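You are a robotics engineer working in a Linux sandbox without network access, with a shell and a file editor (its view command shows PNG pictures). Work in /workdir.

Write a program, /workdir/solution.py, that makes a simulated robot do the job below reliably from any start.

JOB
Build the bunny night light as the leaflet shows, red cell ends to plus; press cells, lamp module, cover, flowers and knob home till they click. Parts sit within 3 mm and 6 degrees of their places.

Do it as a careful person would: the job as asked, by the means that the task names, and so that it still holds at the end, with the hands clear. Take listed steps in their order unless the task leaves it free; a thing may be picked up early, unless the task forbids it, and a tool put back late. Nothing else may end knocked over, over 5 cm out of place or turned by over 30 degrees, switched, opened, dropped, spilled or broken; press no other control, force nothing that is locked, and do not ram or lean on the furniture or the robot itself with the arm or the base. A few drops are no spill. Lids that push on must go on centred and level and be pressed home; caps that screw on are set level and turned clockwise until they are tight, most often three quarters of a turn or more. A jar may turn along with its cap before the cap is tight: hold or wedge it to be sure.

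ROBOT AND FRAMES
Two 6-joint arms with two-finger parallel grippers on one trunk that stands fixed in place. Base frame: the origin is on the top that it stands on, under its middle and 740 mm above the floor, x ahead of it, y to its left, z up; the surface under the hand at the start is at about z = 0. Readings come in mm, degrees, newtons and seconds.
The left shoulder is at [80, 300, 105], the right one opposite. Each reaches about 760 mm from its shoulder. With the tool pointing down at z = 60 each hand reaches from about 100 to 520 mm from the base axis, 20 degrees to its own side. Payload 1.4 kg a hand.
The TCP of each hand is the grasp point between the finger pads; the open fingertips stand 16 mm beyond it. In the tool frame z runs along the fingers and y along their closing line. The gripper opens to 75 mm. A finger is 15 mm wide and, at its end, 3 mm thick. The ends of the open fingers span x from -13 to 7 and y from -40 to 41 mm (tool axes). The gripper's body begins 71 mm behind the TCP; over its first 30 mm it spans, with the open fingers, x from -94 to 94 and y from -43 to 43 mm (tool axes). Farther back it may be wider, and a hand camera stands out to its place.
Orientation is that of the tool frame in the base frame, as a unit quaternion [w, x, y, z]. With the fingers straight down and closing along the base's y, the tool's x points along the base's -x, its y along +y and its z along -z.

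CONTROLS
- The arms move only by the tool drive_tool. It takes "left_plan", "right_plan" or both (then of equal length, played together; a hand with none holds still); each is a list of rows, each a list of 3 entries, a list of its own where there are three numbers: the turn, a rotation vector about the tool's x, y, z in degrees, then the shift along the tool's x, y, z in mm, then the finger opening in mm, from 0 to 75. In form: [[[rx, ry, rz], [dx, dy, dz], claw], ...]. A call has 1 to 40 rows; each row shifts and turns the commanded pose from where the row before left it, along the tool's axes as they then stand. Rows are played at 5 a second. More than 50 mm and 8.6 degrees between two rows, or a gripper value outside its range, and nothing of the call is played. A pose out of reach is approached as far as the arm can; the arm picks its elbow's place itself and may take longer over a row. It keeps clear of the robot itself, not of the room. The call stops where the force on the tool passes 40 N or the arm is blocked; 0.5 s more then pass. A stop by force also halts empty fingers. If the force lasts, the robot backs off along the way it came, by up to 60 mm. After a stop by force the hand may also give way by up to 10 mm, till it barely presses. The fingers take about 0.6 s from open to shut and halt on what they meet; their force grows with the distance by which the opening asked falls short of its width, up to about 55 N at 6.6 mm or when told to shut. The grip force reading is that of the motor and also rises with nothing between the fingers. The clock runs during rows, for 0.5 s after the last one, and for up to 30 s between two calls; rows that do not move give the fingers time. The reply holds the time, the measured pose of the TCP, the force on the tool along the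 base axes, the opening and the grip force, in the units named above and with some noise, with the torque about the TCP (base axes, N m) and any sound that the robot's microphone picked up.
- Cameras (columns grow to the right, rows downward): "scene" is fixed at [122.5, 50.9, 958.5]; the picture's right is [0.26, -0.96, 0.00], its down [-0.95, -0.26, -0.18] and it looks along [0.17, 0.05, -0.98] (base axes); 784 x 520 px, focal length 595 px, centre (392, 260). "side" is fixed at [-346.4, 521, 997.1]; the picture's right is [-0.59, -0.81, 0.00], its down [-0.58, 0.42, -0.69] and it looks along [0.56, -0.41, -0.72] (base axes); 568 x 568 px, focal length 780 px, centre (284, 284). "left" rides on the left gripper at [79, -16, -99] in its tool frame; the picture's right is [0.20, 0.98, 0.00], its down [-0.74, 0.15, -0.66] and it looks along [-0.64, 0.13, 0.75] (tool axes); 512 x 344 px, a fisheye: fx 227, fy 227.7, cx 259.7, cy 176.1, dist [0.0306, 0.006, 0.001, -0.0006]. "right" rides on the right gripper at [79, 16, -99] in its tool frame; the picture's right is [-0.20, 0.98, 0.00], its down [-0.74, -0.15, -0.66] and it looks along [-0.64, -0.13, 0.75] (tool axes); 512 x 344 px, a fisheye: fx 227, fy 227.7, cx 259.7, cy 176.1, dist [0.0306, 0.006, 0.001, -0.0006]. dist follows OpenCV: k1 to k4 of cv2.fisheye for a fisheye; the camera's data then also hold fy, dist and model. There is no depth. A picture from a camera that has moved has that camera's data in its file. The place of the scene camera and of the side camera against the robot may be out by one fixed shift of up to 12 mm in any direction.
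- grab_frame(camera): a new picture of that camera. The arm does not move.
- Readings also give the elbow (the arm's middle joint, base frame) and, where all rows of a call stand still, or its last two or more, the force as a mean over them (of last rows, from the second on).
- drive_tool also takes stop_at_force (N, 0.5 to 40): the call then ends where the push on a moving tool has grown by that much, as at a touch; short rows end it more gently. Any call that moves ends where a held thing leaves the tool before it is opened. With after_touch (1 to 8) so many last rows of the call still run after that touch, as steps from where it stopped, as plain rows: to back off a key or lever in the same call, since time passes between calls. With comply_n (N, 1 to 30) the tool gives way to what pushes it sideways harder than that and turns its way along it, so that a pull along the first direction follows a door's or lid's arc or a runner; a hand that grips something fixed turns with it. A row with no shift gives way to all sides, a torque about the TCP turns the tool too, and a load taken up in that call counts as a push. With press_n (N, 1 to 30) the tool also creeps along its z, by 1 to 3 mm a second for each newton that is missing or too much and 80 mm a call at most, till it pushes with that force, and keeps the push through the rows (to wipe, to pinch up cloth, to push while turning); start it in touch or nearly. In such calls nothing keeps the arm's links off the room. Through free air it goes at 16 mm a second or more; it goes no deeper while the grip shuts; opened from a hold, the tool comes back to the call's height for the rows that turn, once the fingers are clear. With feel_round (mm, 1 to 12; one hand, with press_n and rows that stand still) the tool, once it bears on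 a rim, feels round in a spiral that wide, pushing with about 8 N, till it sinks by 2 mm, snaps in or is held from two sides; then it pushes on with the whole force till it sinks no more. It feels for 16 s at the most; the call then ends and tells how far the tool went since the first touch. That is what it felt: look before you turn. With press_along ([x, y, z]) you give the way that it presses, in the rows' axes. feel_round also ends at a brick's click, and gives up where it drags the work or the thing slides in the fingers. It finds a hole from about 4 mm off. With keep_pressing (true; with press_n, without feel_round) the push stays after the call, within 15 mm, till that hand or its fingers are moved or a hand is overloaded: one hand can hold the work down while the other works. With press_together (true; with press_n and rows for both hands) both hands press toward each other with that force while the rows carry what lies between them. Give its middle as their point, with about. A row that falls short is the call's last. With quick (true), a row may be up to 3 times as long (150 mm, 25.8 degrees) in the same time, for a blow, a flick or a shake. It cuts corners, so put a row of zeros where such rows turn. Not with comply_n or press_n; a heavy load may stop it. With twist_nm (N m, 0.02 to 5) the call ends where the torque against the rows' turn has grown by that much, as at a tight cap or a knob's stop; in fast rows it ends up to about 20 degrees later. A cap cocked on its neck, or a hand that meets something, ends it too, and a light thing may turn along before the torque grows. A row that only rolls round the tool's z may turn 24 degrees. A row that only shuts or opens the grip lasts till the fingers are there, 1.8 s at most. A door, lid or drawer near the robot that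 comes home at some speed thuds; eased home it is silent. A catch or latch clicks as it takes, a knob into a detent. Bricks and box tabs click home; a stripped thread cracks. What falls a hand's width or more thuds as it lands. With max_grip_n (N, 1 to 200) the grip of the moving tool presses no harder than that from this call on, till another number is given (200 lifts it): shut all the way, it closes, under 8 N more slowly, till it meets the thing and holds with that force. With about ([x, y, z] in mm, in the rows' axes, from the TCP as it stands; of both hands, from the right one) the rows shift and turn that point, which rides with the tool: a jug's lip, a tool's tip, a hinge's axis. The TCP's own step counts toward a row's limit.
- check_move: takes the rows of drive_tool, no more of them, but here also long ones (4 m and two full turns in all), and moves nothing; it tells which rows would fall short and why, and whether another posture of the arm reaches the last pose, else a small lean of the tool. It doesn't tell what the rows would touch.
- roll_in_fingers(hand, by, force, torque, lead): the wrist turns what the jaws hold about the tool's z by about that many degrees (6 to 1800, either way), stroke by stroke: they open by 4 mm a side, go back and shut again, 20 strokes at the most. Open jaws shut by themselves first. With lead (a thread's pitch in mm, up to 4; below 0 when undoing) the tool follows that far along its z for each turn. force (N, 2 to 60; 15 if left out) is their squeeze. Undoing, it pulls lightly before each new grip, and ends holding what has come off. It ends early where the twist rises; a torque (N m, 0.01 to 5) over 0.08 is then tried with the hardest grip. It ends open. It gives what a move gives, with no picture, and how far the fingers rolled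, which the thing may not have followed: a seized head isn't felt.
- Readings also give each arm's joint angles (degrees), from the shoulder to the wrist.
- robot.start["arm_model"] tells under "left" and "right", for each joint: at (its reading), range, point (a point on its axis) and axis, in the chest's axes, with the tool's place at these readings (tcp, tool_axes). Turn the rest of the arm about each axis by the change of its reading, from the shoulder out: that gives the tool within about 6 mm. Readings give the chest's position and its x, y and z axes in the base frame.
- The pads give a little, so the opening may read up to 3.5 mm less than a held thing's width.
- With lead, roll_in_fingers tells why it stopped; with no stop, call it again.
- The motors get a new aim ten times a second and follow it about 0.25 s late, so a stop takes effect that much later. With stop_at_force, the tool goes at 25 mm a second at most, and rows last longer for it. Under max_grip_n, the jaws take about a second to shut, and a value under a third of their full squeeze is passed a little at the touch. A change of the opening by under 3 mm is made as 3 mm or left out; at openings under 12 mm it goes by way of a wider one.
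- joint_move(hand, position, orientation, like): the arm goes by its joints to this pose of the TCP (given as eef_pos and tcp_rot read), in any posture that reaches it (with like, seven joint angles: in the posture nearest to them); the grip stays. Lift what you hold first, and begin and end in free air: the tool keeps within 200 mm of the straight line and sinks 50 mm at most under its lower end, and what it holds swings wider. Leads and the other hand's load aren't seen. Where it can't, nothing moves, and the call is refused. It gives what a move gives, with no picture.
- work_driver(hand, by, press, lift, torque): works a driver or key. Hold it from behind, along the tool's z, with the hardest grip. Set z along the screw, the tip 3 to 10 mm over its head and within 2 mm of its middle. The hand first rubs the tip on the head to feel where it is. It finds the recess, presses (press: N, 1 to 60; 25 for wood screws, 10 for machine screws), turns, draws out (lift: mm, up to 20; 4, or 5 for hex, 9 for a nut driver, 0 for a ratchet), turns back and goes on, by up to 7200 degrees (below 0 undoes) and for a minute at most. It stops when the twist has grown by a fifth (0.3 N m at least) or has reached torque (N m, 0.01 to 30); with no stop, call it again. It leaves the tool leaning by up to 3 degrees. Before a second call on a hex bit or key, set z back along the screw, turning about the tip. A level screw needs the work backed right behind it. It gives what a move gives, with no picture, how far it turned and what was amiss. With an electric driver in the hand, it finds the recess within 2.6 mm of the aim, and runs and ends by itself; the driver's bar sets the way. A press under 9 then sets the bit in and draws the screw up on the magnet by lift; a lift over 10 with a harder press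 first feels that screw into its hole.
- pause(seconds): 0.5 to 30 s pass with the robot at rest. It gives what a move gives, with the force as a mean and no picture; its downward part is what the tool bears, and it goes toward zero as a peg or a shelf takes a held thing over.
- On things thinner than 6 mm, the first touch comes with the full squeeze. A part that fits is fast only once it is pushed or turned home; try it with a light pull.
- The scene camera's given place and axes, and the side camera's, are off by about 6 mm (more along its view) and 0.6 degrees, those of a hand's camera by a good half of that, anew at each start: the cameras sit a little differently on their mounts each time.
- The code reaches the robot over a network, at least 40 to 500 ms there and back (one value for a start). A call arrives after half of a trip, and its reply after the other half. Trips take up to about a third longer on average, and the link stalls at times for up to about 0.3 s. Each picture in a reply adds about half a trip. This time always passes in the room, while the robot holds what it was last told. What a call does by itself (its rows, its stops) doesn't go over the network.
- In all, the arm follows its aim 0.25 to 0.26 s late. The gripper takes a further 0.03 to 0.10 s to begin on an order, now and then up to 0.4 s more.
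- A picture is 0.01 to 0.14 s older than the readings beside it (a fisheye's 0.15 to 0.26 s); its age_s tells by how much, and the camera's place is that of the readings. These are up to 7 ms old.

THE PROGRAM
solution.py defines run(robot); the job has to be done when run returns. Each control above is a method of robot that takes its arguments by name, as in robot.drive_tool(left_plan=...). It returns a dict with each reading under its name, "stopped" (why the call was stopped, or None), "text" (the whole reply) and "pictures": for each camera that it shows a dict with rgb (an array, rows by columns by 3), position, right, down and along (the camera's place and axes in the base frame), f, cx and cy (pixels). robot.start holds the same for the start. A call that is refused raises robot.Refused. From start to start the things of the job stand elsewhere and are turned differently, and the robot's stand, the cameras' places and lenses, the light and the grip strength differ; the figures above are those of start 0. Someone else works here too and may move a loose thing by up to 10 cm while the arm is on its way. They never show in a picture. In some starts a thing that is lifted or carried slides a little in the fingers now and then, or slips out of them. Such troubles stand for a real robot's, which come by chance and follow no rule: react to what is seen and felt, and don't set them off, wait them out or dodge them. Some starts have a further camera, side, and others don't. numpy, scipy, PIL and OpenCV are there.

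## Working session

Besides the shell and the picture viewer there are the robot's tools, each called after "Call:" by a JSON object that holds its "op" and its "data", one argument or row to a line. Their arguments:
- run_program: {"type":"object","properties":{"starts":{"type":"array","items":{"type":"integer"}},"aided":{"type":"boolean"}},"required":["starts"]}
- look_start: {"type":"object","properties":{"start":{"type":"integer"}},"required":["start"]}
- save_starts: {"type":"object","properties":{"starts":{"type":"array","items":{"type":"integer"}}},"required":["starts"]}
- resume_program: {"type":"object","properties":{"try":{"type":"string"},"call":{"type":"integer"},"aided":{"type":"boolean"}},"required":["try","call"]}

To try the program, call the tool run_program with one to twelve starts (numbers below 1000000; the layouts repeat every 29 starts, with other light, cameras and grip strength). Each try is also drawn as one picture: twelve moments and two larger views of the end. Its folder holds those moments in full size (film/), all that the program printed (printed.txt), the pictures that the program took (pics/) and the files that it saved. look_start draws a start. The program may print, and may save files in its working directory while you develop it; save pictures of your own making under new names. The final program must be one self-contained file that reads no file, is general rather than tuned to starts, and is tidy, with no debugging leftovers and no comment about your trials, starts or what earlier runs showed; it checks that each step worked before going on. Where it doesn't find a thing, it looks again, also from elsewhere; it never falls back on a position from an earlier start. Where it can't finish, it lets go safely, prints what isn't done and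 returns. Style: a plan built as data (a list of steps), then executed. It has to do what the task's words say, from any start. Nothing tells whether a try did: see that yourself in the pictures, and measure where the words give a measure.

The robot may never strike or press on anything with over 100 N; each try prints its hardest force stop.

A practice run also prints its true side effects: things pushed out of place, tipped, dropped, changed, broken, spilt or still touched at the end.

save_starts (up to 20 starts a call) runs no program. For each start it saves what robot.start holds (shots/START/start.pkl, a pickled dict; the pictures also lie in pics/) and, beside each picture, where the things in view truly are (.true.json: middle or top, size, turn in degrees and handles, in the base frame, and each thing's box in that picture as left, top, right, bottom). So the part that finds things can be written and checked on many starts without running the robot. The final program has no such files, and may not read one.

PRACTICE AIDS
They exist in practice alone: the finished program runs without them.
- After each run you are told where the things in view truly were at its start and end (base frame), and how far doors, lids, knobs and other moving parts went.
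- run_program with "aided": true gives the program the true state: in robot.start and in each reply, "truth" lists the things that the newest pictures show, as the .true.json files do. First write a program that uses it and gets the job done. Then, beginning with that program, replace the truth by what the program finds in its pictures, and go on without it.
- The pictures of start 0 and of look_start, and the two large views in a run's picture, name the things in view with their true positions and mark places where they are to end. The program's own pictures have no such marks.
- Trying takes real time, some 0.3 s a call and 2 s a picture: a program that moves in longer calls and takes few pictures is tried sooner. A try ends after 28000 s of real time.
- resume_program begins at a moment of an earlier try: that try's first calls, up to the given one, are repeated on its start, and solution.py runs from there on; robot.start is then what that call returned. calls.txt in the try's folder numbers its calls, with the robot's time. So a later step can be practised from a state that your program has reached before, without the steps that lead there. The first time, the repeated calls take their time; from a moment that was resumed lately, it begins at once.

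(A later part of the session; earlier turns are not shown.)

```bash
cd /workdir && cat src/g_ways.py src/i_plan.py
```

```text
# ----------------------------------------------------------------------------
# Planning: which arm takes a thing, and how it holds it.
# ----------------------------------------------------------------------------

LEANS = ((0, 10, -10), (20, 30, -20), (40, 50, -30, -40), (45, *range(55, 91, 5), *range(-45, -91, -5)))  # the easy ones first
FIXTURES = Shape([(rod(52, 0, 45), None), (rod(30, 0, 400), None)] + [(rod(38, 0, 135, 62, y), None) for y in (300, -300)])


class Relief:
    """A map of the heights of all that stands on the table."""
    CELL = 1.5

    def __init__(self, things):
        grid = np.dstack(np.mgrid[AREA[0, 0]:AREA[1, 0]:self.CELL, AREA[0, 1]:AREA[1, 1]:self.CELL])
        self.heights, self.widened = np.zeros(grid.shape[:2], np.float32), {}
        for shape, T in [(FIXTURES, np.eye(4))] + [(thing.shape, thing.T) for thing in things]:
            points = apply(T, shape.points)[:, :2]
            near = ((grid >= points.min(0)) & (grid <= points.max(0))).all(-1)
            self.heights[near] = np.maximum(self.heights[near], shape.from_above(T, grid[near])[0])

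    def above(self, points, margin):
        """How high these points lie over the highest ground within the margin."""
        if margin not in self.widened:
            self.widened[margin] = cv2.dilate(self.heights, disc(round(margin / self.CELL)))
        cells = (points[..., 1::-1] - AREA[0, ::-1]) / self.CELL
        return points[..., 2] - sample(self.widened[margin], cells, cv2.INTER_NEAREST)[..., 0]


@dataclass
class Way:
    """One way to take a thing somewhere."""
    effort: float
    arm: Arm = None
    pinch: Pinch = None
    hold: np.ndarray = None  # the tool's pose in the thing's frame
    spin: np.ndarray = None  # the turn with which the thing goes into its place


def righted(thing, T):
    """The pose that a thing takes when it tips from T onto its foot."""
    if tilt_of(T) < 5:
        return T
    edge = thing.outer[apply(T, thing.outer)[:, 2].argmin()]
    return pose(apply(T, edge)) @ turn(z=yaw_of(T)) @ shift(*-edge[:2])


class Planner:
    def __init__(self, bench, random, whim):
        """`whim` is the size of a random part of each effort, so that a new attempt goes another way."""
        self.bench, self.relief, self.random, self.whim = bench, Relief(bench.standing), random, whim

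    def effort(self, arm, T, opening, lift):
        """How hard it is to have the tool at each of these poses and to lift it from there; inf where it can't."""
        room = np.minimum(self.relief.above(apply(T, finger_points(opening)), 1.5).min(-1) - 1,
                          self.relief.above(apply(T, arm.palm), 12).min(-1) - 3)
        effort, free = np.full(room.shape, np.inf), room > 0
        if free.any():
            T = T[free]
            tight = self.relief.above(apply(T, finger_points(opening)), 4.5).min(-1) < 0
            low = arm.exact(T)
            margins = arm.chain.margin(low), arm.chain.margin(arm.exact(shift(z=lift) @ T, np.nan_to_num(low)))
            total = (0.5 * np.degrees(np.arccos(np.clip(-T[:, 2, 2], -1, 1))) + 12 * tight + 2 * np.maximum(2 - room[free], 0)
                     + 0.4 * np.maximum(15 - margins[0], 0) + np.maximum(6 - margins[1], 0)
                     + np.maximum(low[:, 2] - 140, 0) + np.maximum(70 - low[:, 2], 0) ** 2 / 25)
            joints = arm.chain.frames(np.nan_to_num(low))[1]
            links = np.linspace(joints[:, 2:-1], joints[:, 3:], 6)
            upper = np.linspace(joints[:, 1:2], joints[:, 2:3], 10)
            clear = ((self.relief.above(links, 35).min((0, 2)) > 50)
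                     & (np.linalg.norm(apply(T, arm.palm) - upper, axis=-1).min((0, 2)) > 52))
            effort[free] = np.where((margins[0] > 4) & (margins[1] > -4) & clear, total, np.inf)
        return effort

    def ways(self, arm, kind, pinch, start, goal, holds, favours):
        """The best of these holds for taking a thing from `start` (None: it is in the hand) to `goal`."""
        spins = np.array([turn(z=angle) for angle in np.arange(0, 360, kind.period or 30)])
        effort = favours + self.whim * self.random.random(len(holds))
        if start is not None:
            effort = effort + self.effort(arm, start @ holds, pinch.opening, 20)
        holds, effort = holds[effort < np.inf], effort[effort < np.inf]
        if not len(holds):
            return Way(np.inf)
        effort = effort[:, None] + self.effort(arm, goal @ spins @ holds[:, None], pinch.width + 8, kind.clear)
        effort += self.whim * self.random.random(effort.shape)
        i, j = np.unravel_index(effort.argmin(), effort.shape)
        return Way(effort[i, j], arm, pinch, holds[i], spins[j])

    def onward(self, arm, goal):
        """The easiest way to take an arm's load to a pose."""
        return self.ways(arm, arm.load.kind, Pinch(PADS, round(arm.width)), None, goal, inv(arm.grip)[None], 0)

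    def best(self, kind, start, goal, batches=LEANS):
        """The easiest way to take a thing from one pose to another, with either arm."""
        way = Way(np.inf)
        for leans in batches:
            for pinch in kind.pinches if tilt_of(start) > 35 else kind.pinches[:1]:
                options = list(itertools.product((0, 2.5), pinch.sides, leans))
                holds = np.array([pinch.hold(*option) for option in options])
                for arm in self.bench.arms.values():
                    favours = np.array([2.0 * rise + 4 * (arm is not self.bench.busy) for rise, _, _ in options])
                    way = min(way, self.ways(arm, kind, pinch, start, goal, holds, favours), key=lambda w: w.effort)
            if way.effort < 25 + self.whim:
                break
        return way

    def clearings(self, thing, tilts=(0,)):
        """Poses, in a random order, at which the thing can be left on the table or on a board.

        From a small tilt it tips onto its foot by itself."""
        if thing.kind.pegged:
            if thing.berth is not None:
                yield from (tray.T @ thing.berth for tray in self.bench.all(TRAY))
            return
        relief = Relief([other for other in self.bench.standing if other is not thing])
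        for _ in range(6000):
            T = shift(*self.random.uniform((170, -380), (440, 380))) @ turn(z=self.random.uniform(0, 360))
            level, tilt = float(self.bench.levels(T[:3, 3])), turn(x=self.random.choice(tilts))
            tilted = apply(tilt, thing.outer)
            under = apply(shift(z=level) @ T, np.linspace(0, np.vstack([thing.outer, tilted]) * (1, 1, 0), 6))
            if level <= BOARD and relief.above(under, 15).min() > -1.5 and relief.above(under, 0).max() < 1.5:
                yield shift(z=level - tilted[:, 2].min()) @ T @ tilt

    def lay_by(self, arm):
        """A spot on which the arm can stand its load, if there is one."""
        for tilts in ((0,), (12, -12), (24, -24)):
            for spot in itertools.islice(self.clearings(arm.load, tilts), 150):
                way = self.onward(arm, spot)
                if way.effort < np.inf:
                    return spot @ way.spin
        return None

    def detour(self, thing, goal):
        """The whole effort of setting a thing down on its way to the goal, the spot for that, and the way there."""
        choices = []
        for spot in itertools.islice(self.clearings(thing, (0,) if tilt_of(thing.T) < 35 else (18, -18, 24, -24)), 150):
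            onward = self.best(thing.kind, righted(thing, spot), goal, LEANS[:2])
            if onward.effort < np.inf:
                way = self.best(thing.kind, thing.T, spot)
                if way.effort < np.inf:
                    choices.append((way.effort + onward.effort + tilt_of(spot), spot, way))
            if len(choices) >= 6:
                break
        return min(choices, key=lambda choice: choice[0], default=(np.inf, None, None))


# ----------------------------------------------------------------------------
# The plan: the leaflet's steps, each with its part and that part's pose in the base's frame.
# ----------------------------------------------------------------------------

@dataclass
class Step:
    name: str
    kind: Kind
    seat: np.ndarray


ATTEMPTS = 6
PLAN = [
    Step("first cell", CELL, shift(0, HOLDERS[0], PLATE + 4)),
    Step("second cell", CELL, shift(0, HOLDERS[1], PLATE + 4)),
    Step("lamp module", LAMP, shift(z=PLATE + 9.5)),
    Step("cover", COVER, shift(z=PLATE)),
    Step("first flower", FLOWER, shift(*FLOWER_HOLES[0], PLATE + DECK)),
    Step("second flower", FLOWER, shift(*FLOWER_HOLES[1], PLATE + DECK)),
    Step("third flower", FLOWER, shift(*FLOWER_HOLES[2], PLATE + DECK)),
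    Step("knob", KNOB, shift(*SHAFT, PLATE + DECK + 1)),
    Step("diffuser", DIFFUSER, shift(z=PLATE + DECK)),
    Step("bunny", BUNNY, shift(z=PLATE + NECK)),
]


def run(robot):
    builder = Builder(robot)
    done = list(itertools.takewhile(builder.perform, PLAN))
    builder.finish()
    if len(done) < len(PLAN):
        print("Not done: " + ", ".join(step.name for step in PLAN[len(done):]))
    else:
        print("The night light is built.")
```

```bash
cd /workdir && cat src/h_skills.py
```

```text
# ----------------------------------------------------------------------------
# Skills.
# ----------------------------------------------------------------------------

KIT = (TRAY, MAT, LEAFLET, BASE, COVER, CELL, CELL, LAMP, FLOWER, FLOWER, FLOWER, DIFFUSER, KNOB, BUNNY)  # easiest to find first
OUTWARD = {"left": 1, "right": -1}
LOOKOUTS = ((230, 60), (350, 60), (350, 230), (220, 200), (330, 380), (200, 400))
FEELS = [0.55 * k ** 0.5 * np.array([np.cos(2.4 * k), np.sin(2.4 * k)]) for k in range(20)]  # a spiral about a seat
PRESSES = (14, 22, 30)  # N
TOUCH = 2.5  # N


class Builder(Bench):
    def __init__(self, robot):
        super().__init__(robot)
        self.loose, self.random = [Thing(kind) for kind in KIT], np.random.default_rng(0)
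        self.base, self.busy = self.loose[KIT.index(BASE)], self.arms["right"]
        self.regrip = False  # the load has to be taken anew

    def route(self, arm, goal):
        """Postures that lead to the goal over everything on the way."""
        way = np.linspace(arm.q, goal, int(np.abs(goal - arm.q).max() / 7) + 2)
        poses = arm.pose_at(way)
        points = apply(poses, arm.outer())
        room = Relief(self.standing).above(points, 40).min(-1)
        if any(thing not in self.standing and thing is not arm.load for thing in self.loose):
            room = np.minimum(room, points[..., 2].min(-1) - 85)
        height = (poses[:, 2, 3] + 15 - room).max()
        lifts = height - poses[:, 2, 3]
        return [arm.posture(shift(z=lift) @ T, q) if lift > 1 else q for q, T, lift in zip(way, poses, lifts)] + [goal]

    def park(self, arm):
        """Swing an arm out of the way; with a load it stays over the table."""
        s = OUTWARD[arm.side]
        goal = arm.posture(shift(180, 500 * s, 190) @ turn(z=60 * s) @ turn(y=-20) @ DOWN)
        if arm.load:
            goal = self.route(arm, np.r_[10 * s, arm.q[1:]])[-2]
        if np.abs(goal - arm.q).max() > 8:
            arm.play(self.route(arm, goal) + [goal])

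    def employ(self, arm):
        for other in self.arms.values():
            if other is not arm:
                self.park(other)
        self.busy = arm

    def views(self):
        """Pictures of the table from ever more places."""
        for arm in self.arms.values():
            self.park(arm)
        for camera in self.cameras:
            yield self.overview(camera)
        for arm in [self.busy] if self.busy.load else self.arms.values():
            self.employ(arm)
            for x, y in LOOKOUTS:
                T = shift(x, y * OUTWARD[arm.side], 150) @ turn(y=-10) @ DOWN
                arm.settle(T, 10, 1, self.route(arm, arm.posture(T)))
                yield self.look(arm)

    def lose(self, thing):
        """The thing no longer stands where it stood."""
        self.standing.remove(thing)
        thing.astray = bool(thing.kind.pinches)

    def survey(self, wanted):
        """Find what isn't known to stand anywhere, and look further till the wanted kinds are there."""
        for view in self.views():
            for thing in self.loose:
                if thing in self.standing and not (thing.sighted or thing.hidden):
                    self.lose(thing)
            for thing in self.loose:
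                if thing not in self.standing and thing is not self.busy.load:
                    self.find(thing, view)
            if all(self.all(kind) for kind in wanted):
                return
        raise Setback("the %s is nowhere to be seen" % next(kind.name for kind in wanted if not self.all(kind)))

    def watch(self, arm, thing):
        """Look, and make sure that the thing is still about where it was."""
        before, view = thing.T, self.look(arm)
        if thing.hidden:
            return
        self.reconsider(thing, view)
        if not thing.sighted:
            self.lose(thing)
            self.find(thing, view)
        if thing not in self.standing or thing.off(before) > 10:
            raise Setback("the %s is not where it was" % thing.name)

    def approach(self, arm, thing, T):
        """Go to T, and look at the thing from there."""
        arm.settle(T, 3, 3, self.route(arm, arm.posture(T)))
        self.watch(arm, thing)

    def home_in(self, arm, thing, where, within):
        """Move and look by turns till the tool is at where(), which follows what is seen of the thing."""
        for _ in range(3):
            if norm(gap(where(), arm.T)[:3] * (1, 1, 0.5)) < within:
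                break
            arm.settle(where(), 0.7 * within)
            self.watch(arm, thing)

    def withdraw(self, arm, height):
        """Go up by this much, square to the fingers' closing line."""
        arm.play(arm.line(pose(height * upward(arm.T)) @ arm.T, 8))

    def pick(self, part, way):
        arm = way.arm

        def at(up):
            return pose(up * upward(part.T @ way.hold)) @ part.T @ way.hold

        self.employ(arm)
        arm.opening, over = way.pinch.opening, part.top - at(0)[2, 3] + 26
        self.approach(arm, part, at(over))
        self.home_in(arm, part, lambda: at(over), 3)
        for _ in range(2):
            arm.settle(at(0), 0, free=False)
            self.watch(arm, part)
            if norm(gap(at(0), arm.T)[:2]) < 2:
                break
        if tilt_of(part.T) < 35 and self.all(TRAY):
            part.berth = inv(self.all(TRAY)[0].T) @ part.T
        arm.fingers(0, max_grip_n=part.kind.squeeze)
        self.lose(part)
        if abs(arm.width - way.pinch.width) > 3 + way.pinch.width / 15:
            raise Setback("the fingers did not close on the %s" % part.name)
        arm.load, arm.grip, self.regrip = part, inv(arm.T) @ part.T, False
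        arm.grip[1, 3] -= apply(arm.grip @ way.hold, PADS)[1]
        self.withdraw(arm, 16)

    def let_go(self, arm, T):
        """Open the fingers and take them up and away from the load, which should stay at T."""
        part = arm.load
        arm.fingers(min(75.0, max(arm.width + 9, 1.25 * arm.width)))
        arm.load = None
        self.stand(part, righted(part, T), FLAT)
        if tilt_of(T) > 5:
            arm.play(arm.line(arm.T @ shift(z=-35), 8))
        self.withdraw(arm, part.top - arm.T[2, 3] + 26)

    def rest_on(self, arm, T):
        """Bear lightly on what holds the tool at T; gives how far above T the tool stays."""
        arm.play(list(arm.pushing(T, TOUCH) + arm.SHAKE), 10)
        return arm.T[2, 3] - T[2, 3]

    def press(self, arm, T, height):
        """Press ever harder toward T, from this far above it, till the load clicks home."""
        clicks, force = arm.clicks, TOUCH
        for limit in PRESSES:
            forces = np.linspace(force, limit, 9 if force == TOUCH else 4)[1:]
            way, force = [arm.pushing(shift(z=height * max(0, 1 - f / PRESSES[0])) @ T, f) for f in forces], limit
            arm.play(arm.trembling(way) + way[-1:] * 2, 10)
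            if arm.clicks > clicks:
                break

    def sink(self, arm, T, height):
        """Let the load down lightly toward T, from this far above it, till it is in or stops; gives where it got to."""
        aim = height
        while True:
            before, height = height, aim + self.rest_on(arm, shift(z=aim) @ T)
            if height < arm.load.kind.sunk or height > before - 1.5:
                return height
            aim = max(height - 2, 0)

    def feel_in(self, arm, T, asides):
        """Try the load at some of these places about T; tells whether it went in."""
        kind = arm.load.kind
        height, caught = kind.entry, False  # caught: it has stopped part of the way in
        for count, aside in enumerate(asides, 1):
            place = shift(*aside * (2 if caught else 1)) @ T
            above = shift(z=height + (2 if caught else 3)) @ place
            arm.settle(above, 0.6, 2, arm.trembling(arm.line(above, 3)), free=not caught)
            height = self.sink(arm, place, height)
            caught = height < kind.entry - 3
            if height < kind.sunk or count >= (15 if caught else 5):
                return height < kind.sunk
            height = height if caught else max(height, kind.entry)

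    def insert(self, arm, seat):
        """Bring the load home in its seat on the base."""
        kind, asides = arm.load.kind, itertools.cycle(FEELS)

        def at(up):
            return shift(z=up) @ self.base.T @ seat @ inv(arm.grip)

        T = at(kind.clear + 8)
        if kind is COVER:  # it hides the base from the hand's camera
            beside = [pose(s * unit(T[:3, 1] * (1, 1, 0))) @ T for s in (-100, 100)]
            T = min(beside, key=lambda T: norm(T[:3, 3] - arm.chain.points[0]))
        self.approach(arm, self.base, T)
        for _ in range(4):
            self.home_in(arm, self.base, lambda: at(kind.clear), 1.0)
            clicks = arm.clicks
            if self.feel_in(arm, at(0), itertools.islice(asides, 5)):
                x, y, height = gap(at(0), arm.T)[:3]
                home = shift(x / 2, y / 2) @ at(0)
                if kind.clicks and arm.clicks == clicks:
                    self.press(arm, home, height)
                borne = self.rest_on(arm, home) > -3
                if arm.clicks > clicks if kind.clicks else borne:
                    return
            arm.play(arm.trembling([arm.q] + arm.line(at(kind.clear + 4), 4)), 10)
        self.regrip = True
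        raise Setback("the %s would not go home" % kind.name)

    def set_down(self, arm, spot):
        """Stand the load on a free spot."""
        def at(up):
            return shift(z=up) @ spot @ inv(arm.grip)

        if spot is None:
            raise Setback("there is no room to set the %s down" % arm.load.name)
        arm.settle(at(20), 3, 3, self.route(arm, arm.posture(at(20))))
        self.look(arm)
        if not arm.load.kind.pegged:
            arm.settle(at(4), 2)
        elif not self.feel_in(arm, at(0), FEELS):
            raise Setback("the %s would not go back into its hole" % arm.load.name)
        self.rest_on(arm, at(0))
        self.let_go(arm, spot)

    def fetch(self, step, whim):
        """Have a part for this step in a hand that can seat it; gives the turn with which it will go in."""
        for _ in range(5):
            if not self.all(BASE) or not (self.busy.load or self.all(step.kind)):
                self.survey([BASE] if self.busy.load else [BASE, step.kind])
            planner, goal, arm = Planner(self, self.random, whim), self.base.T @ step.seat, self.busy
            if arm.load:
                way = planner.onward(arm, goal)
                spot = planner.lay_by(arm) if self.regrip or way.effort == np.inf else None
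                if spot is None and way.effort < np.inf:
                    return way.spin
                self.set_down(arm, spot)
                continue
            way, part = min(((planner.best(step.kind, part.T, goal), part) for part in self.all(step.kind)),
                            key=lambda choice: choice[0].effort)
            direct = way.effort if tilt_of(part.T) < 35 or part.kind.pegged else np.inf
            effort, spot, first_leg = planner.detour(part, goal) if direct > 55 else (np.inf, None, None)
            if effort + 15 < direct:
                self.pick(part, first_leg)
                self.set_down(first_leg.arm, spot @ first_leg.spin)
            elif direct < np.inf:
                self.pick(part, way)
                return way.spin
            else:
                self.lose(part)
                break
        raise Setback("neither arm can bring the %s to its place" % step.kind.name)

    def fit_part(self, step, whim):
        seat = step.seat @ self.fetch(step, whim)
        arm, part = self.busy, self.busy.load
        self.insert(arm, seat)
        self.let_go(arm, self.base.T @ seat)
        if not step.kind.clicks:
            self.watch(arm, part)
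            if part.off(self.base.T @ seat) > 2.5:
                raise Setback("the %s does not sit in its place" % part.name)
        self.standing.remove(part)
        self.loose.remove(part)
        self.base.add(part.solids, seat)
        self.base.parts.append((part, seat))
        self.base.deck += DECK * (step.kind is COVER)

    def recover(self):
        """Get the working hand into free air."""
        arm = self.busy
        if not arm.load:
            arm.fingers(min(75.0, max(arm.width + 9, arm.opening)))
        self.withdraw(arm, 25)

    def perform(self, step):
        """Carry out one step of the plan; tells whether it was done."""
        for attempt in range(ATTEMPTS):
            try:
                if attempt:
                    self.recover()
                self.fit_part(step, 4.0 * attempt)
                return True
            except (Setback, self.robot.Refused) as setback:
                print("%s: %s" % (step.name, setback))
        return False

    def finish(self):
        """Put down what is still held, and take the hands out of the way."""
        arm = self.busy
        for _ in range(4):
            try:
                if arm.load:
                    self.recover()
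                    self.set_down(arm, Planner(self, self.random, 10).lay_by(arm))
                for other in self.arms.values():
                    self.park(other)
                return
            except (Setback, self.robot.Refused) as setback:
                print("clearing up: %s" % setback)
```

```bash
cd /workdir && cat dev/hook.py dev/hook2.py dev/lg.sh dev/ed.py dev/sh.py; ls dev runs; cat dev/e9.py
```

```text
import pickle,time
np.set_printoptions(precision=1,suppress=True,linewidth=170)
LOG={'views':[],'calls':[]}
class Spy:
    def __init__(s,robot):
        s.rb=robot;s.start=robot.start;s.Refused=robot.Refused;s.truth={};s.n=0;s.t=robot.start.get('t',0);s.upd(robot.start);s.last=robot.start
    def upd(s,r):
        if r.get('truth'):
            s.now=r['truth']
            for n in {t['name'] for t in r['truth']}: s.truth[n]=[t for t in r['truth'] if t['name']==n]
    def __getattr__(s,name):
        def f(**k):
            r=getattr(s.rb,name)(**k);s.upd(r);s.n+=1;s.t=r.get('t',s.t)
            if name!='grab_frame':
                s.last=r
                ex=[l for l in r['text'].split('\n') if not l.startswith(('left_','right_','chest','t:')) and 'joints allow' not in l]
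                if ex:print('  !!',s.n,s.t,[e[:200] for e in ex])
            else: s.pic=r['pictures'][k['camera']];s.cam=k['camera']
            return r
        return f
def dump(): pickle.dump(LOG,open('shots.pkl','wb'))
def tool(p,yaw=0,tilt=0): return pose(p)@turn(z=yaw)@turn(y=-tilt)@DOWN
import traceback
TN={'base':'night light base','cell':'battery cell','lamp module':'lamp module','cover':'green lamp cover','flower':'pink flower peg','knob':'wooden dimmer knob','diffuser':'yellow diffuser','bunny':'hollow bunny shade','cover board':'night light cover board','fittings board':'night light fittings board','leaflet':'night light leaflet'}
CEN={'base':(0,0,29),'cell':(0,0,7),'lamp module':(0,0,16),'cover':(0,0,23),'flower':(0,0,7),'knob':(0,0,8.5),'diffuser':(0,0,17.5),'bunny':(-9.85,-.35,38.5),'cover board':(0,0,4.5),'fittings board':(0,0,6),'leaflet':(0,20,133)}
LF=open('log.txt','w');SP=[None]
def log(*a):print(f'{SP[0].n:3d} {SP[0].t:6.1f}',*a,file=LF,flush=True)
_print=print
def print(*a,**k):
    if 'file' in k:return _print(*a,**k)
    log('>>',*a)
    if not str(a[0]).startswith('  !!'):_print(f'[{SP[0].n}]',*a)
def trux(name,p):
    c=SP[0].truth.get(TN[name]);return min(c,key=lambda t:norm(np.array(t['centre'])-p)) if c else None
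def est(th,T=None):
    T=th.T if T is None else T;p=apply(T,CEN[th.name]);x=trux(th.name,p)
    return f'{th.name} {p} y{yaw_of(T):.0f} t{tilt_of(T):.0f}'+(f" TRUE {np.int_(x['centre'])} y{x['yaw']:.0f} t{x['tilt']}" if x else '')
def helderr(b,arm):
    T=arm.T@arm.grip;p=apply(T,CEN[arm.load.name]);x=trux(arm.load.name,p)
    if not x:return ''
    d=[(np.array(trux(t.name,c)['centre'])-c,1/(norm(c-p)+30)**2) for t in b.standing if t.kind in(BASE,MAT,TRAY) for c in [apply(t.T,CEN[t.name])]];d=[(a,w) for a,w in d if norm(a)<12]
    e=x['centre']-p-sum(a*w for a,w in d)/(sum(w for a,w in d)+1e-12);per=arm.load.kind.period
    return f" ERR {e@arm.T[:3,:3]} y{wrap(x['yaw']-yaw_of(T),per) if per else 0:.0f} t{tilt_of(T):.0f}/{x['tilt']}"
def wrapm(cls,name,after=None,before=None):
    f=getattr(cls,name)
    def g(s,*a,**k):
        c=before(s,*a) if before else None
        r=f(s,*a,**k)
        if after:after(s,r,c,*a)
        return r
    setattr(cls,name,g)
def snap(b,v,arm=None):
    pic=dict(b.robot.pic);pic['rgb']=cv2.imencode('.jpg',pic['rgb'][...,:3],[cv2.IMWRITE_JPEG_QUALITY,98,cv2.IMWRITE_JPEG_SAMPLING_FACTOR,cv2.IMWRITE_JPEG_SAMPLING_FACTOR_444])[1]
    LOG['views'].append(dict(n=b.robot.n,cam=b.robot.cam,pic=pic,T=v.T,things=[(t.name,t.T,t.seen,t.edges,t.solids if t.kind is BASE else None) for t in b.standing],truth=getattr(b.robot,'now',None),
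       arms={h:dict(T=a.T,q=a.q,width=a.width,mount=a.mount,load=a.load and a.load.name,grip=a.grip) for h,a in b.arms.items()}))
def seenl(b):return ' '.join(f"{'mat' if t.kind is MAT else t.name[:4]}{t.seen*100:.0f}" for t in b.standing if t.edges>=12)
def a_look(b,v,c,arm):
    snap(b,v,arm);g=f' GRIP {gap(c[1],arm.grip)}' if arm.load and c[1] is not arm.grip else ''
    log(f"  look#{len(LOG['views'])-1} {arm.side[0]} j",gap(c[0],arm.T)[:3],seenl(b),(f'| held {arm.load.seen:.2f}/{arm.load.edges}'+helderr(b,arm) if arm.load else '')+g)
wrapm(Bench,'look',a_look,lambda b,arm:(arm.T,arm.grip))
wrapm(Bench,'overview',lambda b,v,c,cam:(snap(b,v),log(f"  {cam}#{len(LOG['views'])-1}",seenl(b))))
wrapm(Bench,'find',lambda b,r,c,th,*a:r or log('  find',th.name+' NONE'))
wrapm(Bench,'choose',lambda b,r,c,th,*a:r and log('  find',est(th)+f' seen {th.seen:.2f}'))
wrapm(Builder,'pick',lambda b,r,c,part,way:log('  picked w',way.arm.width,'grip err',gap(inv(way.hold),way.arm.grip)),
      lambda b,part,way:log('PICK',way.arm.side,f'effort {way.effort:.0f} tool {(part.T@way.hold)[:3,2]}',est(part)))
wrapm(Builder,'insert',None,lambda b,arm,seat,*a:(setattr(b,'seat_',seat),log('INSERT',est(b.base))))
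def rel(b,arm):
    if not hasattr(b,'seat_') or not arm.load:return ''
    P=arm.T@arm.grip;g=gap(b.base.T@b.seat_,P);return f"off {g[:3]} ang {g[3:]} F {b.robot.last[arm.side+'_force']} w {arm.width}"
wrapm(Builder,'rest_on',lambda b,r,c,arm,*a:log(f'  rest {r:.1f}',rel(b,arm)))
wrapm(Builder,'press',lambda b,r,c,arm,*a:log('  press',arm.clicks>c,rel(b,arm)),lambda b,arm,*a:arm.clicks)
wrapm(Builder,'set_down',None,lambda b,arm,spot:log('SET DOWN',spot[:3,3],tilt_of(spot)))
def a_fit(b,r,c,step,whim):
    th=Thing(step.kind);log('DONE',est(th,b.base.T@b.seat_),'|',est(b.base))
wrapm(Builder,'fit_part',a_fit)
def _ids():return {n:o for n,o in globals().items() if isinstance(o,Kind) or (isinstance(o,type) and o.__module__==Kind.__module__)}|{'robot':SP[0]}
def save(b):
    ids={id(o):n for n,o in _ids().items()}
    class P(pickle.Pickler):
        def persistent_id(s,o):return ids.get(id(o))
    P(open(f'state{SP[0].n}.pkl','wb')).dump((b,SP[0].n,SP[0].truth))
def load(path):
    ids=_ids()
    class U(pickle.Unpickler):
        def persistent_load(s,n):return ids[n]
    b,SP[0].n,SP[0].truth=U(open('/workdir/runs/'+path,'rb')).load();return b
_run=run
def run(robot):
    SP[0]=Spy(robot)
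    try:_run(SP[0])
    except Exception:_print('CRASH',''.join([l for l in traceback.format_exc().splitlines(True) if '~~' not in l and '^^' not in l][-7:]))
    finally:log('cpu',time.process_time());dump()
#!/bin/sh
# lg.sh run from to
awk -v a=${2:-0} -v b=${3:-9999} '$1>=a && $1<=b' /workdir/runs/$1*/log.txt | sed 's/ang \[[^]]*\]//; s/  */ /g; s/\[ /[/g; s/ \]/]/g; s/ F \[[^]]*,\([^],]*\)\]/ F\1/' | cut -c1-150
def sub(p,*pairs):
    p='/workdir/'+(p if '/' in p else 'src/'+p+'.py');s=open(p).read()
    for a,b in zip(pairs[::2],pairs[1::2]):
        if isinstance(a,tuple):
            i=s.index(a[0]);j=s.index(a[1],i+1) if a[1] else len(s);s=s[:i]+b+s[j:]
        else:
            assert s.count(a)==1,(p,s.count(a),a);s=s.replace(a,b)
    open(p,'w').write(s)
from lib import *
# sh.py run i[:name] ...   whole picture, or a crop round the named thing
run=sys.argv[1];ims=[]
for a in sys.argv[2:]:
    i,_,n=a.partition(':');v,th,s=scene(run,int(i));raw=n.endswith('!');n=n.rstrip('!')
    if n:
        c=[t for t in s['truth'] or [] if n in t['name']] ;c=[(np.array(t['centre']),max(t['size'])) for t in c] or [(apply(t.T,t.middle),2*t.radius) for t in th if n in t.name]
        ref=s['arms'][s['cam']]['T'][:3,3] if s['cam'] in s['arms'] else np.zeros(3);p,r=min(c,key=lambda c:norm(c[0]-ref))
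        u=v.project(p);w=max(r*.9*v.f[0]/norm(p-v.T[:3,3]),24);k=int(np.ceil(190/w));crop=tuple(int(max(x,0)) for x in(*(u-w),*(u+w)))
        im=overlay(v,[] if raw else th,k,crop=crop);f=380/max(im.shape);im=cv2.resize(im,None,fx=f,fy=f,interpolation=cv2.INTER_AREA)
    else:im=cv2.resize(overlay(v,[] if raw else th,4,crop=(0,0,*v.size)),None,fx=.3,fy=.3,interpolation=cv2.INTER_AREA)
    cv2.putText(im,a,(3,14),0,.5,(255,0,0));ims.append(im)
sv(grid(ims,min(len(ims),4 if max(i.shape[1] for i in ims)<400 else 2)))
dev:
base0.py
base1.pkl
base1.py
base2.py
base3.pkl
base3.py
base4.py
bun0.py
bun1.pkl
bun1.py
bun2.py
bun3.pkl
bun3.py
bun4.pkl
bun4.py
bun5.pkl
bun5.py
bun6.py
bun7.py
cal.py
det0.py
det1.py
e1.py
e2.py
e3.py
e4.py
e5.py
e6.py
e7.py
e8.py
e9.py
ed.py
err1.py
err2.py
err3.py
err4.py
err5.py
fing.pkl
fing.py
fing2.py
fing3.py
fit1.pkl
fit1.py
fit2.pkl
fit2.py
fr.py
fr2.py
gt.py
gt_010.pkl
gt_011_start0.pkl
gt_011_start1.pkl
gt_011_start2.pkl
gt_011_start7.pkl
hand.py
head0.py
head1.py
hld.py
hook.py
hook2.py
kin.py
kn0.py
kn1.py
lay.py
leaf.py
lf1.py
lg.sh
lib.py
m0.png
m1.png
m2.png
m3.png
m4.png
mont.py
o1
o2
ov1.py
plan0.py
plan1.py
plan2.py
plan3.py
scn.pkl
scn.py
sh.py
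t.py
t2.py
thr.py
tr.py
u.py
v.png
v13.png
v2.png
v21.png
v23.png
v5.png

runs:
003_start0
004_start0
005_start0
005_start12
005_start9
006_start0
007_start0
008_start0
009_start0
010_start0
011_start0
011_start1
011_start2
011_start7
012_start11
012_start13
012_start14
012_start17
012_start21
012_start22
012_start23
012_start24
012_start26
012_start4
012_start5
012_start8
013_start0
013_start3
014_start0
015_start13
015_start24
016_start1
016_start3
017_start7
018_start7
019_start7
020_start7
021_start42
021_start50
def hover(b,step):
    for k in range(4):
        try:
            if k:b.recover()
            seat=step.seat@b.fetch(step,0);arm=b.busy;b.seat_=seat;T=shift(z=step.kind.clear+8)@b.base.T@seat@inv(arm.grip);b.approach(arm,b.base,T)
            b.home_in(arm,b.base,lambda:shift(z=step.kind.clear)@b.base.T@b.seat_@inv(arm.grip),1);save(b);_print('saved',SP[0].n);return
        except Setback as e:print(e)
def trials(b,offs):
    arm=b.busy;kind=arm.load.kind
    for o in offs:
        def at(up):return shift(*o,up)@b.base.T@b.seat_@inv(arm.grip)
        b.home_in(arm,b.base,lambda:at(kind.clear),1);log('TRIAL',o)
        t=SP[0].t;r=b.feel_in(arm,at(0),FEELS[:10]);_print(kind.name,o,r,round(SP[0].t-t))
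        arm.play(arm.trembling([arm.q] + arm.line(at(kind.clear + 4), 4)), 10)
def _run(robot):
    b=load('018_start7/state67.pkl');b.perform(PLAN[7])
    hover(b,PLAN[8]);trials(b,((1.5,0),(-1,1),(-.5,-1.5)));b.perform(PLAN[8])
    hover(b,PLAN[9]);trials(b,((2,0),(-1,1.7),(-1,-1.7)));b.perform(PLAN[9])
```

```bash
cd /workdir && cat src/c_vision.py src/d_chain.py
```

```text
# ----------------------------------------------------------------------------
# Vision: shapes are drawn into pictures and their edges fitted to the real ones.
# ----------------------------------------------------------------------------

VEIL = 70.0  # added to a colour, it makes the camera's response to shade about proportional
SHADE = 0.35  # light and shade can change the step in brightness at an edge by this much
DUSK = 1.6  # and a tall thing close under the hand can look this much darker


class Body:
    """A shape at the pose T; the last fit saw the part `seen` of its `edges`."""

    def __init__(self, shape, T):
        self.shape, self.T, self.prior = shape, T, T
        self.seen, self.edges = 0.0, 0

    @property
    def merit(self):
        return self.seen * (self.seen * self.edges) ** 0.2

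    def correct(self, d):
        self.T = nudge(self.T, d)


class View:
    """A picture with its lens, and the pose T of its camera."""

    def __init__(self, picture):
        u, _, vt = np.linalg.svd(np.c_[picture["right"], picture["down"], picture["along"]])
        self.T = self.prior = self.given = pose(picture["position"], u @ vt)
        self.f = np.array([picture["f"], picture.get("fy", picture["f"])], float)
        self.centre = np.array([picture["cx"], picture["cy"]], float)
        self.dist = np.array(picture["dist"], float) if picture.get("model") == "fisheye" else None
        self.rgb = balanced(picture["rgb"])
        self.tones = tone(cv2.GaussianBlur(self.rgb, (0, 0), 0.8)).astype(np.float32)
        self.size = np.array(self.rgb.shape[1::-1])
        self.spacing = 2.0 if self.dist is None else 3.0  # pixels between the points of an edge
        self.screens = []  # (shape, pose in the camera's frame) of what stands in the way
        self.terms = {}  # how the camera's pose follows from the belief

    def bend(self, angle):
        return angle * np.polyval(np.r_[self.dist[::-1], 1.0], angle ** 2)

    def project(self, points, T=None):
        T = self.T if T is None else T
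        p = (np.asarray(points, float) - T[:3, 3]) @ T[:3, :3]
        if self.dist is None:
            return p[..., :2] / np.maximum(p[..., 2:], 1e-6) * self.f + self.centre
        r = np.maximum(np.hypot(p[..., 0], p[..., 1]), 1e-9)
        return p[..., :2] * (self.bend(np.arctan2(r, p[..., 2])) / r)[..., None] * self.f + self.centre

    def rays(self, pixels):
        m = (np.asarray(pixels, float) - self.centre) / self.f
        r = np.maximum(np.linalg.norm(m, axis=-1, keepdims=True), 1e-9)
        angle = np.arctan(r)
        if self.dist is not None:
            angle = r
            for _ in range(5):
                angle = angle * r / self.bend(angle)
        return np.concatenate([m / r * np.sin(angle), np.cos(angle)], -1) @ self.T[:3, :3].T

    def on_level(self, pixels, z):
        """Where the rays through these pixels meet the height z."""
        rays, eye = self.rays(pixels), self.T[:3, 3]
        return eye + rays * ((z - eye[2]) / np.minimum(rays[..., 2], -1e-6))[..., None]

    def shows(self, pixels, margin=3):
        inside = ((pixels > margin) & (pixels < self.size - 1 - margin)).all(-1)
        if self.dist is not None:
            inside &= np.linalg.norm(pixels - self.centre, axis=-1) < 0.485 * self.size[0] - margin
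        return inside

    def screened(self):
        """An image of a quarter of the size: 1 where something stands in the way."""
        pixels = np.dstack(np.meshgrid(*(np.arange(0, n, 4) for n in self.size)))
        return np.float32(self.cast([], pixels.reshape(-1, 2))[1] >= 0).reshape(pixels.shape[:2])

    def cast(self, bodies, pixels):
        """For each pixel: the depth, the body (-1: none) and its shaded colour (NaN: unknown)."""
        rays = self.rays(pixels)
        depth, owner, colour = np.full(len(rays), np.inf), np.full(len(rays), -1), np.full((len(rays), 3), np.nan)
        for k, body in enumerate(list(bodies) + [Body(shape, self.T @ T) for shape, T in self.screens]):
            R = body.T[:3, :3]
            d, which, normal = body.shape.cast(apply(inv(body.T), self.T[:3, 3]), rays @ R)
            hit = d < depth
            palette = np.array([solid[3] or (np.nan,) * 3 for solid in body.shape.solids], float)
            depth[hit], owner[hit] = d[hit], k
            light = 0.66 + 0.34 * np.maximum(normal[hit] @ R[2], -0.3)
            if body.shape.plain:
                light[:] = 0.9
            colour[hit] = (palette[which[hit]] + VEIL) * light[:, None] - VEIL
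        return depth, owner, colour


def balanced(rgb):
    """The picture as floats, with the colour cast taken out and the grey table top at a set brightness."""
    image = np.asarray(rgb, np.float32)[..., :3]
    few = image[::4, ::4].reshape(-1, 3)
    few = few[(few.min(1) > 45) & (few.max(1) < 245)]
    if len(few) < 50:
        return image
    chroma = np.log(few[:, ::2] / few[:, 1:2])
    grey = np.zeros(2)
    for width in (0.16, 0.1, 0.06, 0.04, 0.04):
        weight = np.exp(-0.5 * ((chroma - grey) ** 2).sum(1) / width ** 2) + 1e-9
        grey = weight @ chroma / weight.sum()
    order = np.argsort(few[:, 1])
    level = few[order, 1][np.searchsorted(np.cumsum(weight[order]), weight.sum() / 2)]
    gain = np.clip(140 / level, 0.8, 1.3) * np.exp([-grey[0], 0, -grey[1]])
    return image * gain.astype(np.float32)


def sample(image, pixels, how=cv2.INTER_LINEAR):
    flat = np.asarray(pixels, np.float32).reshape(-1, 2)
    padded = np.zeros((-(-len(flat) // 1024) * 1024 or 1024, 2), np.float32)
    padded[:len(flat)] = flat
    values = cv2.remap(image, padded.reshape(-1, 1024, 2), None, how, borderMode=cv2.BORDER_REPLICATE)
    return values.reshape(len(padded), -1)[:len(flat)].reshape(*pixels.shape[:-1], -1)


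def tone(rgb):
    """Log brightness and two colour contrasts, which shade hardly changes."""
    r, g, b = np.moveaxis(np.log(np.maximum(rgb, 0) + VEIL), -1, 0)
    return np.stack([(r + g + b) / 2, 2.7 * (r - g), 2.7 * (g - b)], -1)


def unlike(seen, due):
    """How badly two tones agree (about 1 for plainly different things), forgiving light and shade."""
    light, u, v = np.moveaxis(seen - due, -1, 0)
    vivid = np.hypot(due[..., 1], due[..., 2])
    paler = (u * due[..., 1] + v * due[..., 2]) / (vivid + 1e-6)
    return (light / 0.8) ** 2 + (paler / (0.32 + 0.45 * vivid)) ** 2 + (u * u + v * v - paler ** 2) / (0.32 + 0.15 * vivid) ** 2


class Edges:
    """The edges that a body should show in a view, with the tones on both of their sides."""

    def __init__(self, view, body, bodies, spacing=3.0, side=1.3):
        eye = view.T[:3, 3]
        points, tangents, solid = body.shape.outline(apply(inv(body.T), eye), spacing / view.f[0])
        world = apply(body.T, points)
        pixels = view.project(world)
        keep = view.shows(pixels, 5) & np.array([s[3] is not None for s in body.shape.solids])[solid]
        points, world, pixels = points[keep], world[keep], pixels[keep]
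        run = unit(view.project(world + 0.05 * tangents[keep] @ body.T[:3, :3].T) - pixels)
        normal = np.c_[run[:, 1], -run[:, 0]]
        cast = view.cast(bodies, np.vstack([pixels, pixels - side * normal, pixels + side * normal]))
        depth, owner, colour = (c.reshape(3, len(pixels), *c.shape[1:]) for c in cast)
        tones, known = tone(colour[1:]), ~np.isnan(colour[1:, :, 0])
        keep = (depth[0] > np.linalg.norm(world - eye, axis=1) - 0.6) & (known | (owner[1:] < 0)).all(0)
        keep &= (owner[1:] == list(bodies).index(body)).any(0)
        keep &= ~known.all(0) | (np.linalg.norm(tones[1] - tones[0], axis=1) > 0.15)
        self.view, self.body = view, body
        self.points, self.normal, self.tones = points[keep], normal[keep], tones[:, keep]
        self.dusk = (body.shape.plain & (depth[1:, keep, None] < 150)) * np.array([DUSK, 0, 0])

    def pixels(self, T=None, camera=None):
        return self.view.project(apply(self.body.T if T is None else T, self.points), camera)

    def likeness(self, before, after):
        """How much the tones on both sides, given as (edge, try, 3), look like those of each edge."""
        dues = [due[:, None] + np.clip(seen - due[:, None], -dusk[:, None], 0)
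                for seen, due, dusk in zip((before, after), self.tones, self.dusk)]
        step, want = after - before, dues[1] - dues[0]
        want = unit(np.clip(step, want - (SHADE, 0, 0), want + (SHADE, 0, 0)))
        size = np.linalg.norm(step, axis=-1)
        agree = np.nan_to_num((step * want).sum(-1) / (size + 1e-6), nan=0.8).clip(0, 1) ** 2
        wrong = sum(np.nan_to_num(unlike(seen, due)) for seen, due in zip((before, after), dues))
        return agree * size / (size + 0.12) / (1 + wrong)

    def scan(self, nudges, pivot, most=160, side=1.6):
        """How well the picture shows the body after each of these small nudges about the pivot."""
        some = copy.copy(self)
        every = slice(None, None, len(self.points) // most + 1)
        some.tones, some.dusk, normal = self.tones[:, every], self.dusk[:, every], self.normal[every, None]
        world = apply(self.body.T, self.points[every])
        slopes = np.concatenate([np.broadcast_to(np.eye(3), (len(world), 3, 3)),
                                 np.radians(np.cross(np.eye(3), (world - pivot)[:, None]))], 1)
        scores = []
        for batch in np.array_split(nudges, len(nudges) // 1000 + 1):
            pixels = self.view.project(world[:, None] + batch @ slopes)
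            sides = (sample(self.view.tones, pixels + s * normal) for s in (-side, side))
            scores.append(np.where(self.view.shows(pixels), some.likeness(*sides), 0.05).mean(0))
        return np.concatenate(scores)

    def match(self, reach):
        """Find each edge along its normal, within `reach` pixels: sets where it was found and how surely."""
        steps = np.arange(-np.ceil(reach) - 2, np.ceil(reach) + 2.1, 0.5)
        start = self.pixels()
        across, along = start[:, None] + steps[:, None] * self.normal[:, None], self.normal[:, None, ::-1] * (1, -1)
        rgb = np.mean([sample(self.view.rgb, across + k * self.view.spacing / 3 * along, cv2.INTER_CUBIC) for k in (-1, 0, 1)], 0)
        slope = np.linalg.norm(rgb[:, 4:-2] - rgb[:, 2:-4], axis=-1)
        quality = self.likeness(tone(rgb[:, :-6]), tone(rgb[:, 6:]))
        steps, rows = steps[4:-4], np.arange(len(start))
        low, mid, high = slope[:, :-2], slope[:, 1:-1], slope[:, 2:]
        score = ((mid >= low) & (mid > high)) * quality[:, 1:-1] * mid / (mid + 10.0)
        best = (score * np.exp(-0.5 * (steps / reach) ** 2)).argmax(1)
        low, mid, high = low[rows, best], mid[rows, best], high[rows, best]
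        offset = steps[best] + 0.25 * ((high - low) / np.maximum(2 * mid - low - high, 1e-6)).clip(-1, 1)
        self.found, self.weight = start + offset[:, None] * self.normal, score[rows, best]

    def error(self, T=None, camera=None):
        return ((self.pixels(T, camera) - self.found) * self.normal).sum(1)


def fit(view, bodies, targets, free, spread, reach=(6, 4, 3, 2, 1.5)):
    """Move what is free (the view, or bodies) till the targets' edges lie on the picture.

    `spread` is the covariance of the free poses about their priors. Sets how much of each target was seen, and
    returns the information that the picture holds about the free poses."""
    stiff, nudges = np.linalg.inv(spread), np.eye(6) * 0.02
    for k, width in enumerate(reach):
        if k % 2 == 0 or k == len(reach) - 1:
            sets = [e for e in (Edges(view, b, bodies, view.spacing) for b in targets) if len(e.points)]
        slopes = []
        for e in sets:
            e.match(width)
            error, J = e.error(), np.zeros((len(e.points), len(stiff)))
            for x, moved in ((e.body, e.error), (view, lambda T: e.error(camera=T))):
                if x in free:
                    J[:, 6 * free.index(x):][:, :6] = np.array([moved(nudge(x.T, d)) - error for d in nudges]).T / 0.02
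            slopes.append(J)
        for scale in (0.7, 0.4, 0.25):
            information, pull = 0 * stiff, stiff @ np.concatenate([gap(x.prior, x.T) for x in free])
            for e, J in zip(sets, slopes):
                error = e.error()
                weight = e.weight / (1 + (error / (scale * width)) ** 2) ** 2 / max(0.5, 0.25 * width) ** 2
                information, pull = information + (J.T * weight) @ J, pull + J.T @ (weight * error)
            for x, d in zip(free, np.linalg.solve(stiff + information, -pull).reshape(-1, 6)):
                x.T = nudge(x.T, d)
    for body in targets:
        good = [(e.weight > 0.05) & (np.abs(e.error()) < 1.0) for e in sets if e.body is body]
        body.edges = sum(map(len, good))
        body.seen = sum(g.sum() for g in good) / max(body.edges, 1)
    return information


def likeliest(sets, spread, pivot, draws=2000):
    """The nudge about the pivot, drawn from this covariance, with which the edges lie best on the picture."""
    random, root = np.random.default_rng(0), np.linalg.cholesky(spread + 1e-6 * np.eye(6))
    share = unit([len(e.points) ** 0.25 for e in sets]) ** 2
    best = np.zeros((1, 6))
    for width, side, count, keep in ((1.0, 3.0, draws, 12), (0.3, 2.2, 900, 6), (0.1, 1.6, 500, 1)):
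        tries = np.vstack([best, best[np.arange(count) % len(best)] + width * random.normal(size=(count, 6))])
        scores = sum(w * e.scan(tries @ root.T, pivot, int(12 + 110 * w), side) for w, e in zip(share, sets))
        best = tries[np.argsort(-scores * np.exp(-0.015 * (tries ** 2).sum(1)))[:keep]]
    return root @ best[0]


class Belief:
    """One Gaussian over small corrections, six numbers each, to the poses of things, arms and cameras."""

    def __init__(self):
        self.owners, self.P = [], np.zeros((0, 0))

    def loosen(self, owner, spread, keep=1.0):
        """Keep only this part of what is known about the owner, and add a spread to it."""
        if owner not in self.owners:
            self.owners.append(owner)
            self.P = np.pad(self.P, (0, 6))
        k = slice(6 * self.owners.index(owner), 6 * self.owners.index(owner) + 6)
        self.P[k] *= keep
        self.P[:, k] *= keep
        self.P[k, k] += np.diag(np.square(spread))

    def link(self, sums):
        """The matrix that gives some poses' corrections, each a sum {owner: factor} of those kept here."""
        return np.block([[terms.get(owner, np.zeros((6, 6))) for owner in self.owners] for terms in sums])

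    def spread(self, link):
        return link @ self.P @ link.T

    def learn(self, link, change, information):
        """Take in a fit that moved the linked poses by `change`."""
        spread = self.spread(link)
        gain = np.linalg.solve(spread, link @ self.P).T
        self.P -= gain @ (spread - np.linalg.inv(np.linalg.inv(spread) + information)) @ gain.T
        self.P = (self.P + self.P.T) / 2
        for owner, d in zip(self.owners, (gain @ change).reshape(-1, 6)):
            owner.correct(d)


# ----------------------------------------------------------------------------
# Kinematics, from the robot's own model of its arms.
# ----------------------------------------------------------------------------

JOINTS = [0, 1, 3, 4, 5, 6]  # the readings of the six joints that move
DOWN = turn(y=180)  # the tool with its fingers straight down


class Chain:
    """Forward and inverse kinematics of one arm; both take whole arrays of postures or poses."""

    def __init__(self, start, side):
        model, chest = start["arm_model"][side], np.array(start["chest position"])
        self.home, self.range = np.array(model["at"])[JOINTS], np.array(model["range"])[JOINTS]
        self.points, self.axes = np.array(model["point"])[JOINTS] + chest, unit(model["axis"])[JOINTS]
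        self.skews = np.cross(np.eye(3), self.axes[:, None])
        u, _, vt = np.linalg.svd(np.array(model["tool_axes"]).T)
        self.tool = pose(np.array(model["tcp"]) + chest, u @ vt)

    def frames(self, q):
        """The tool's pose, a point on each joint's axis, and these axes."""
        angles = np.radians(np.asarray(q, float) - self.home)[..., None, None]
        T, points, axes = np.eye(4), [], []
        for k, (point, axis, skew) in enumerate(zip(self.points, self.axes, self.skews)):
            R = np.eye(3) + np.sin(angles[..., k, :, :]) * skew + (1 - np.cos(angles[..., k, :, :])) * skew @ skew
            step = np.zeros(R.shape[:-2] + (4, 4))
            step[..., :3, :3], step[..., :3, 3], step[..., 3, 3] = R, point - R @ point, 1
            T = T @ step
            points.append(T[..., :3, :3] @ point + T[..., :3, 3])
            axes.append(T[..., :3, :3] @ axis)
        return T @ self.tool, np.stack(points, -2), np.stack(axes, -2)

    def forward(self, q):
        """The tool's pose, and its Jacobian (mm and degrees for each degree)."""
        T, points, axes = self.frames(q)
        J = np.concatenate([np.radians(np.cross(axes, T[..., None, :3, 3] - points)), axes], -1)
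        return T, np.swapaxes(J, -1, -2)

    def roughly(self, T):
        """A first guess at the posture for a tool pose."""
        q = np.zeros(T.shape[:-2] + (6,)) + self.home
        wrist = T[..., :2, 3] - 100 * T[..., :2, 2] - self.points[0, :2]
        q[..., 0] = np.degrees(np.arctan2(wrist[..., 1], wrist[..., 0]))
        q[..., 5] = wrap(q[..., 0] - np.degrees(np.arctan2(-T[..., 0, 1], T[..., 1, 1])))
        return q

    def inverse(self, T, q):
        """The posture near q for a tool pose; NaN where there is none."""
        weight = np.array([1, 1, 1, 3.5, 3.5, 3.5])
        for _ in range(24):
            now, J = self.forward(q)
            twist = np.cross(now[..., :3, :3], T[..., :3, :3], axis=-2).sum(-1) / 2
            error = np.concatenate([T[..., :3, 3] - now[..., :3, 3], np.degrees(twist)], -1) * weight
            if np.abs(error).max() < 0.003:
                break
            Jt = np.swapaxes(J, -1, -2) * weight
            step = np.linalg.solve(Jt @ np.swapaxes(Jt, -1, -2) + 0.01 * np.eye(6), Jt @ error[..., None])[..., 0]
            q = q + step / np.maximum(np.abs(step).max(-1, keepdims=True) / 20, 1)
        return np.where(np.abs(error).max(-1, keepdims=True) < 0.1, q, np.nan)

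    def nearest(self, T, q, margin=3.0):
        """The posture near q, within the joints' ranges, that has the tool at T's place and leans least from T."""
        weight = np.array([1, 1, 1, 0.3, 0.3, 0.3])
        low, high = (self.range + (margin, -margin)).T
        q = np.clip(q, low, high)
        for _ in range(25):
            now, J = self.forward(q)
            J, error = J * weight[:, None], gap(now, T) * weight
            for _ in range(3):
                step = np.linalg.solve(J.T @ J + 0.002 * np.eye(6), J.T @ error)
                J = J * ~(((q <= low) & (step < 0)) | ((q >= high) & (step > 0)))
            q = np.clip(q + step / max(np.abs(step).max() / 10, 1), low, high)
            if np.abs(step).max() < 0.002:
                break
        return q

    def margin(self, q):
        """How far the posture is from the nearest end of a joint."""
        return np.nan_to_num(np.minimum(q - self.range[:, 0], self.range[:, 1] - q).min(-1), nan=-180.0)
```

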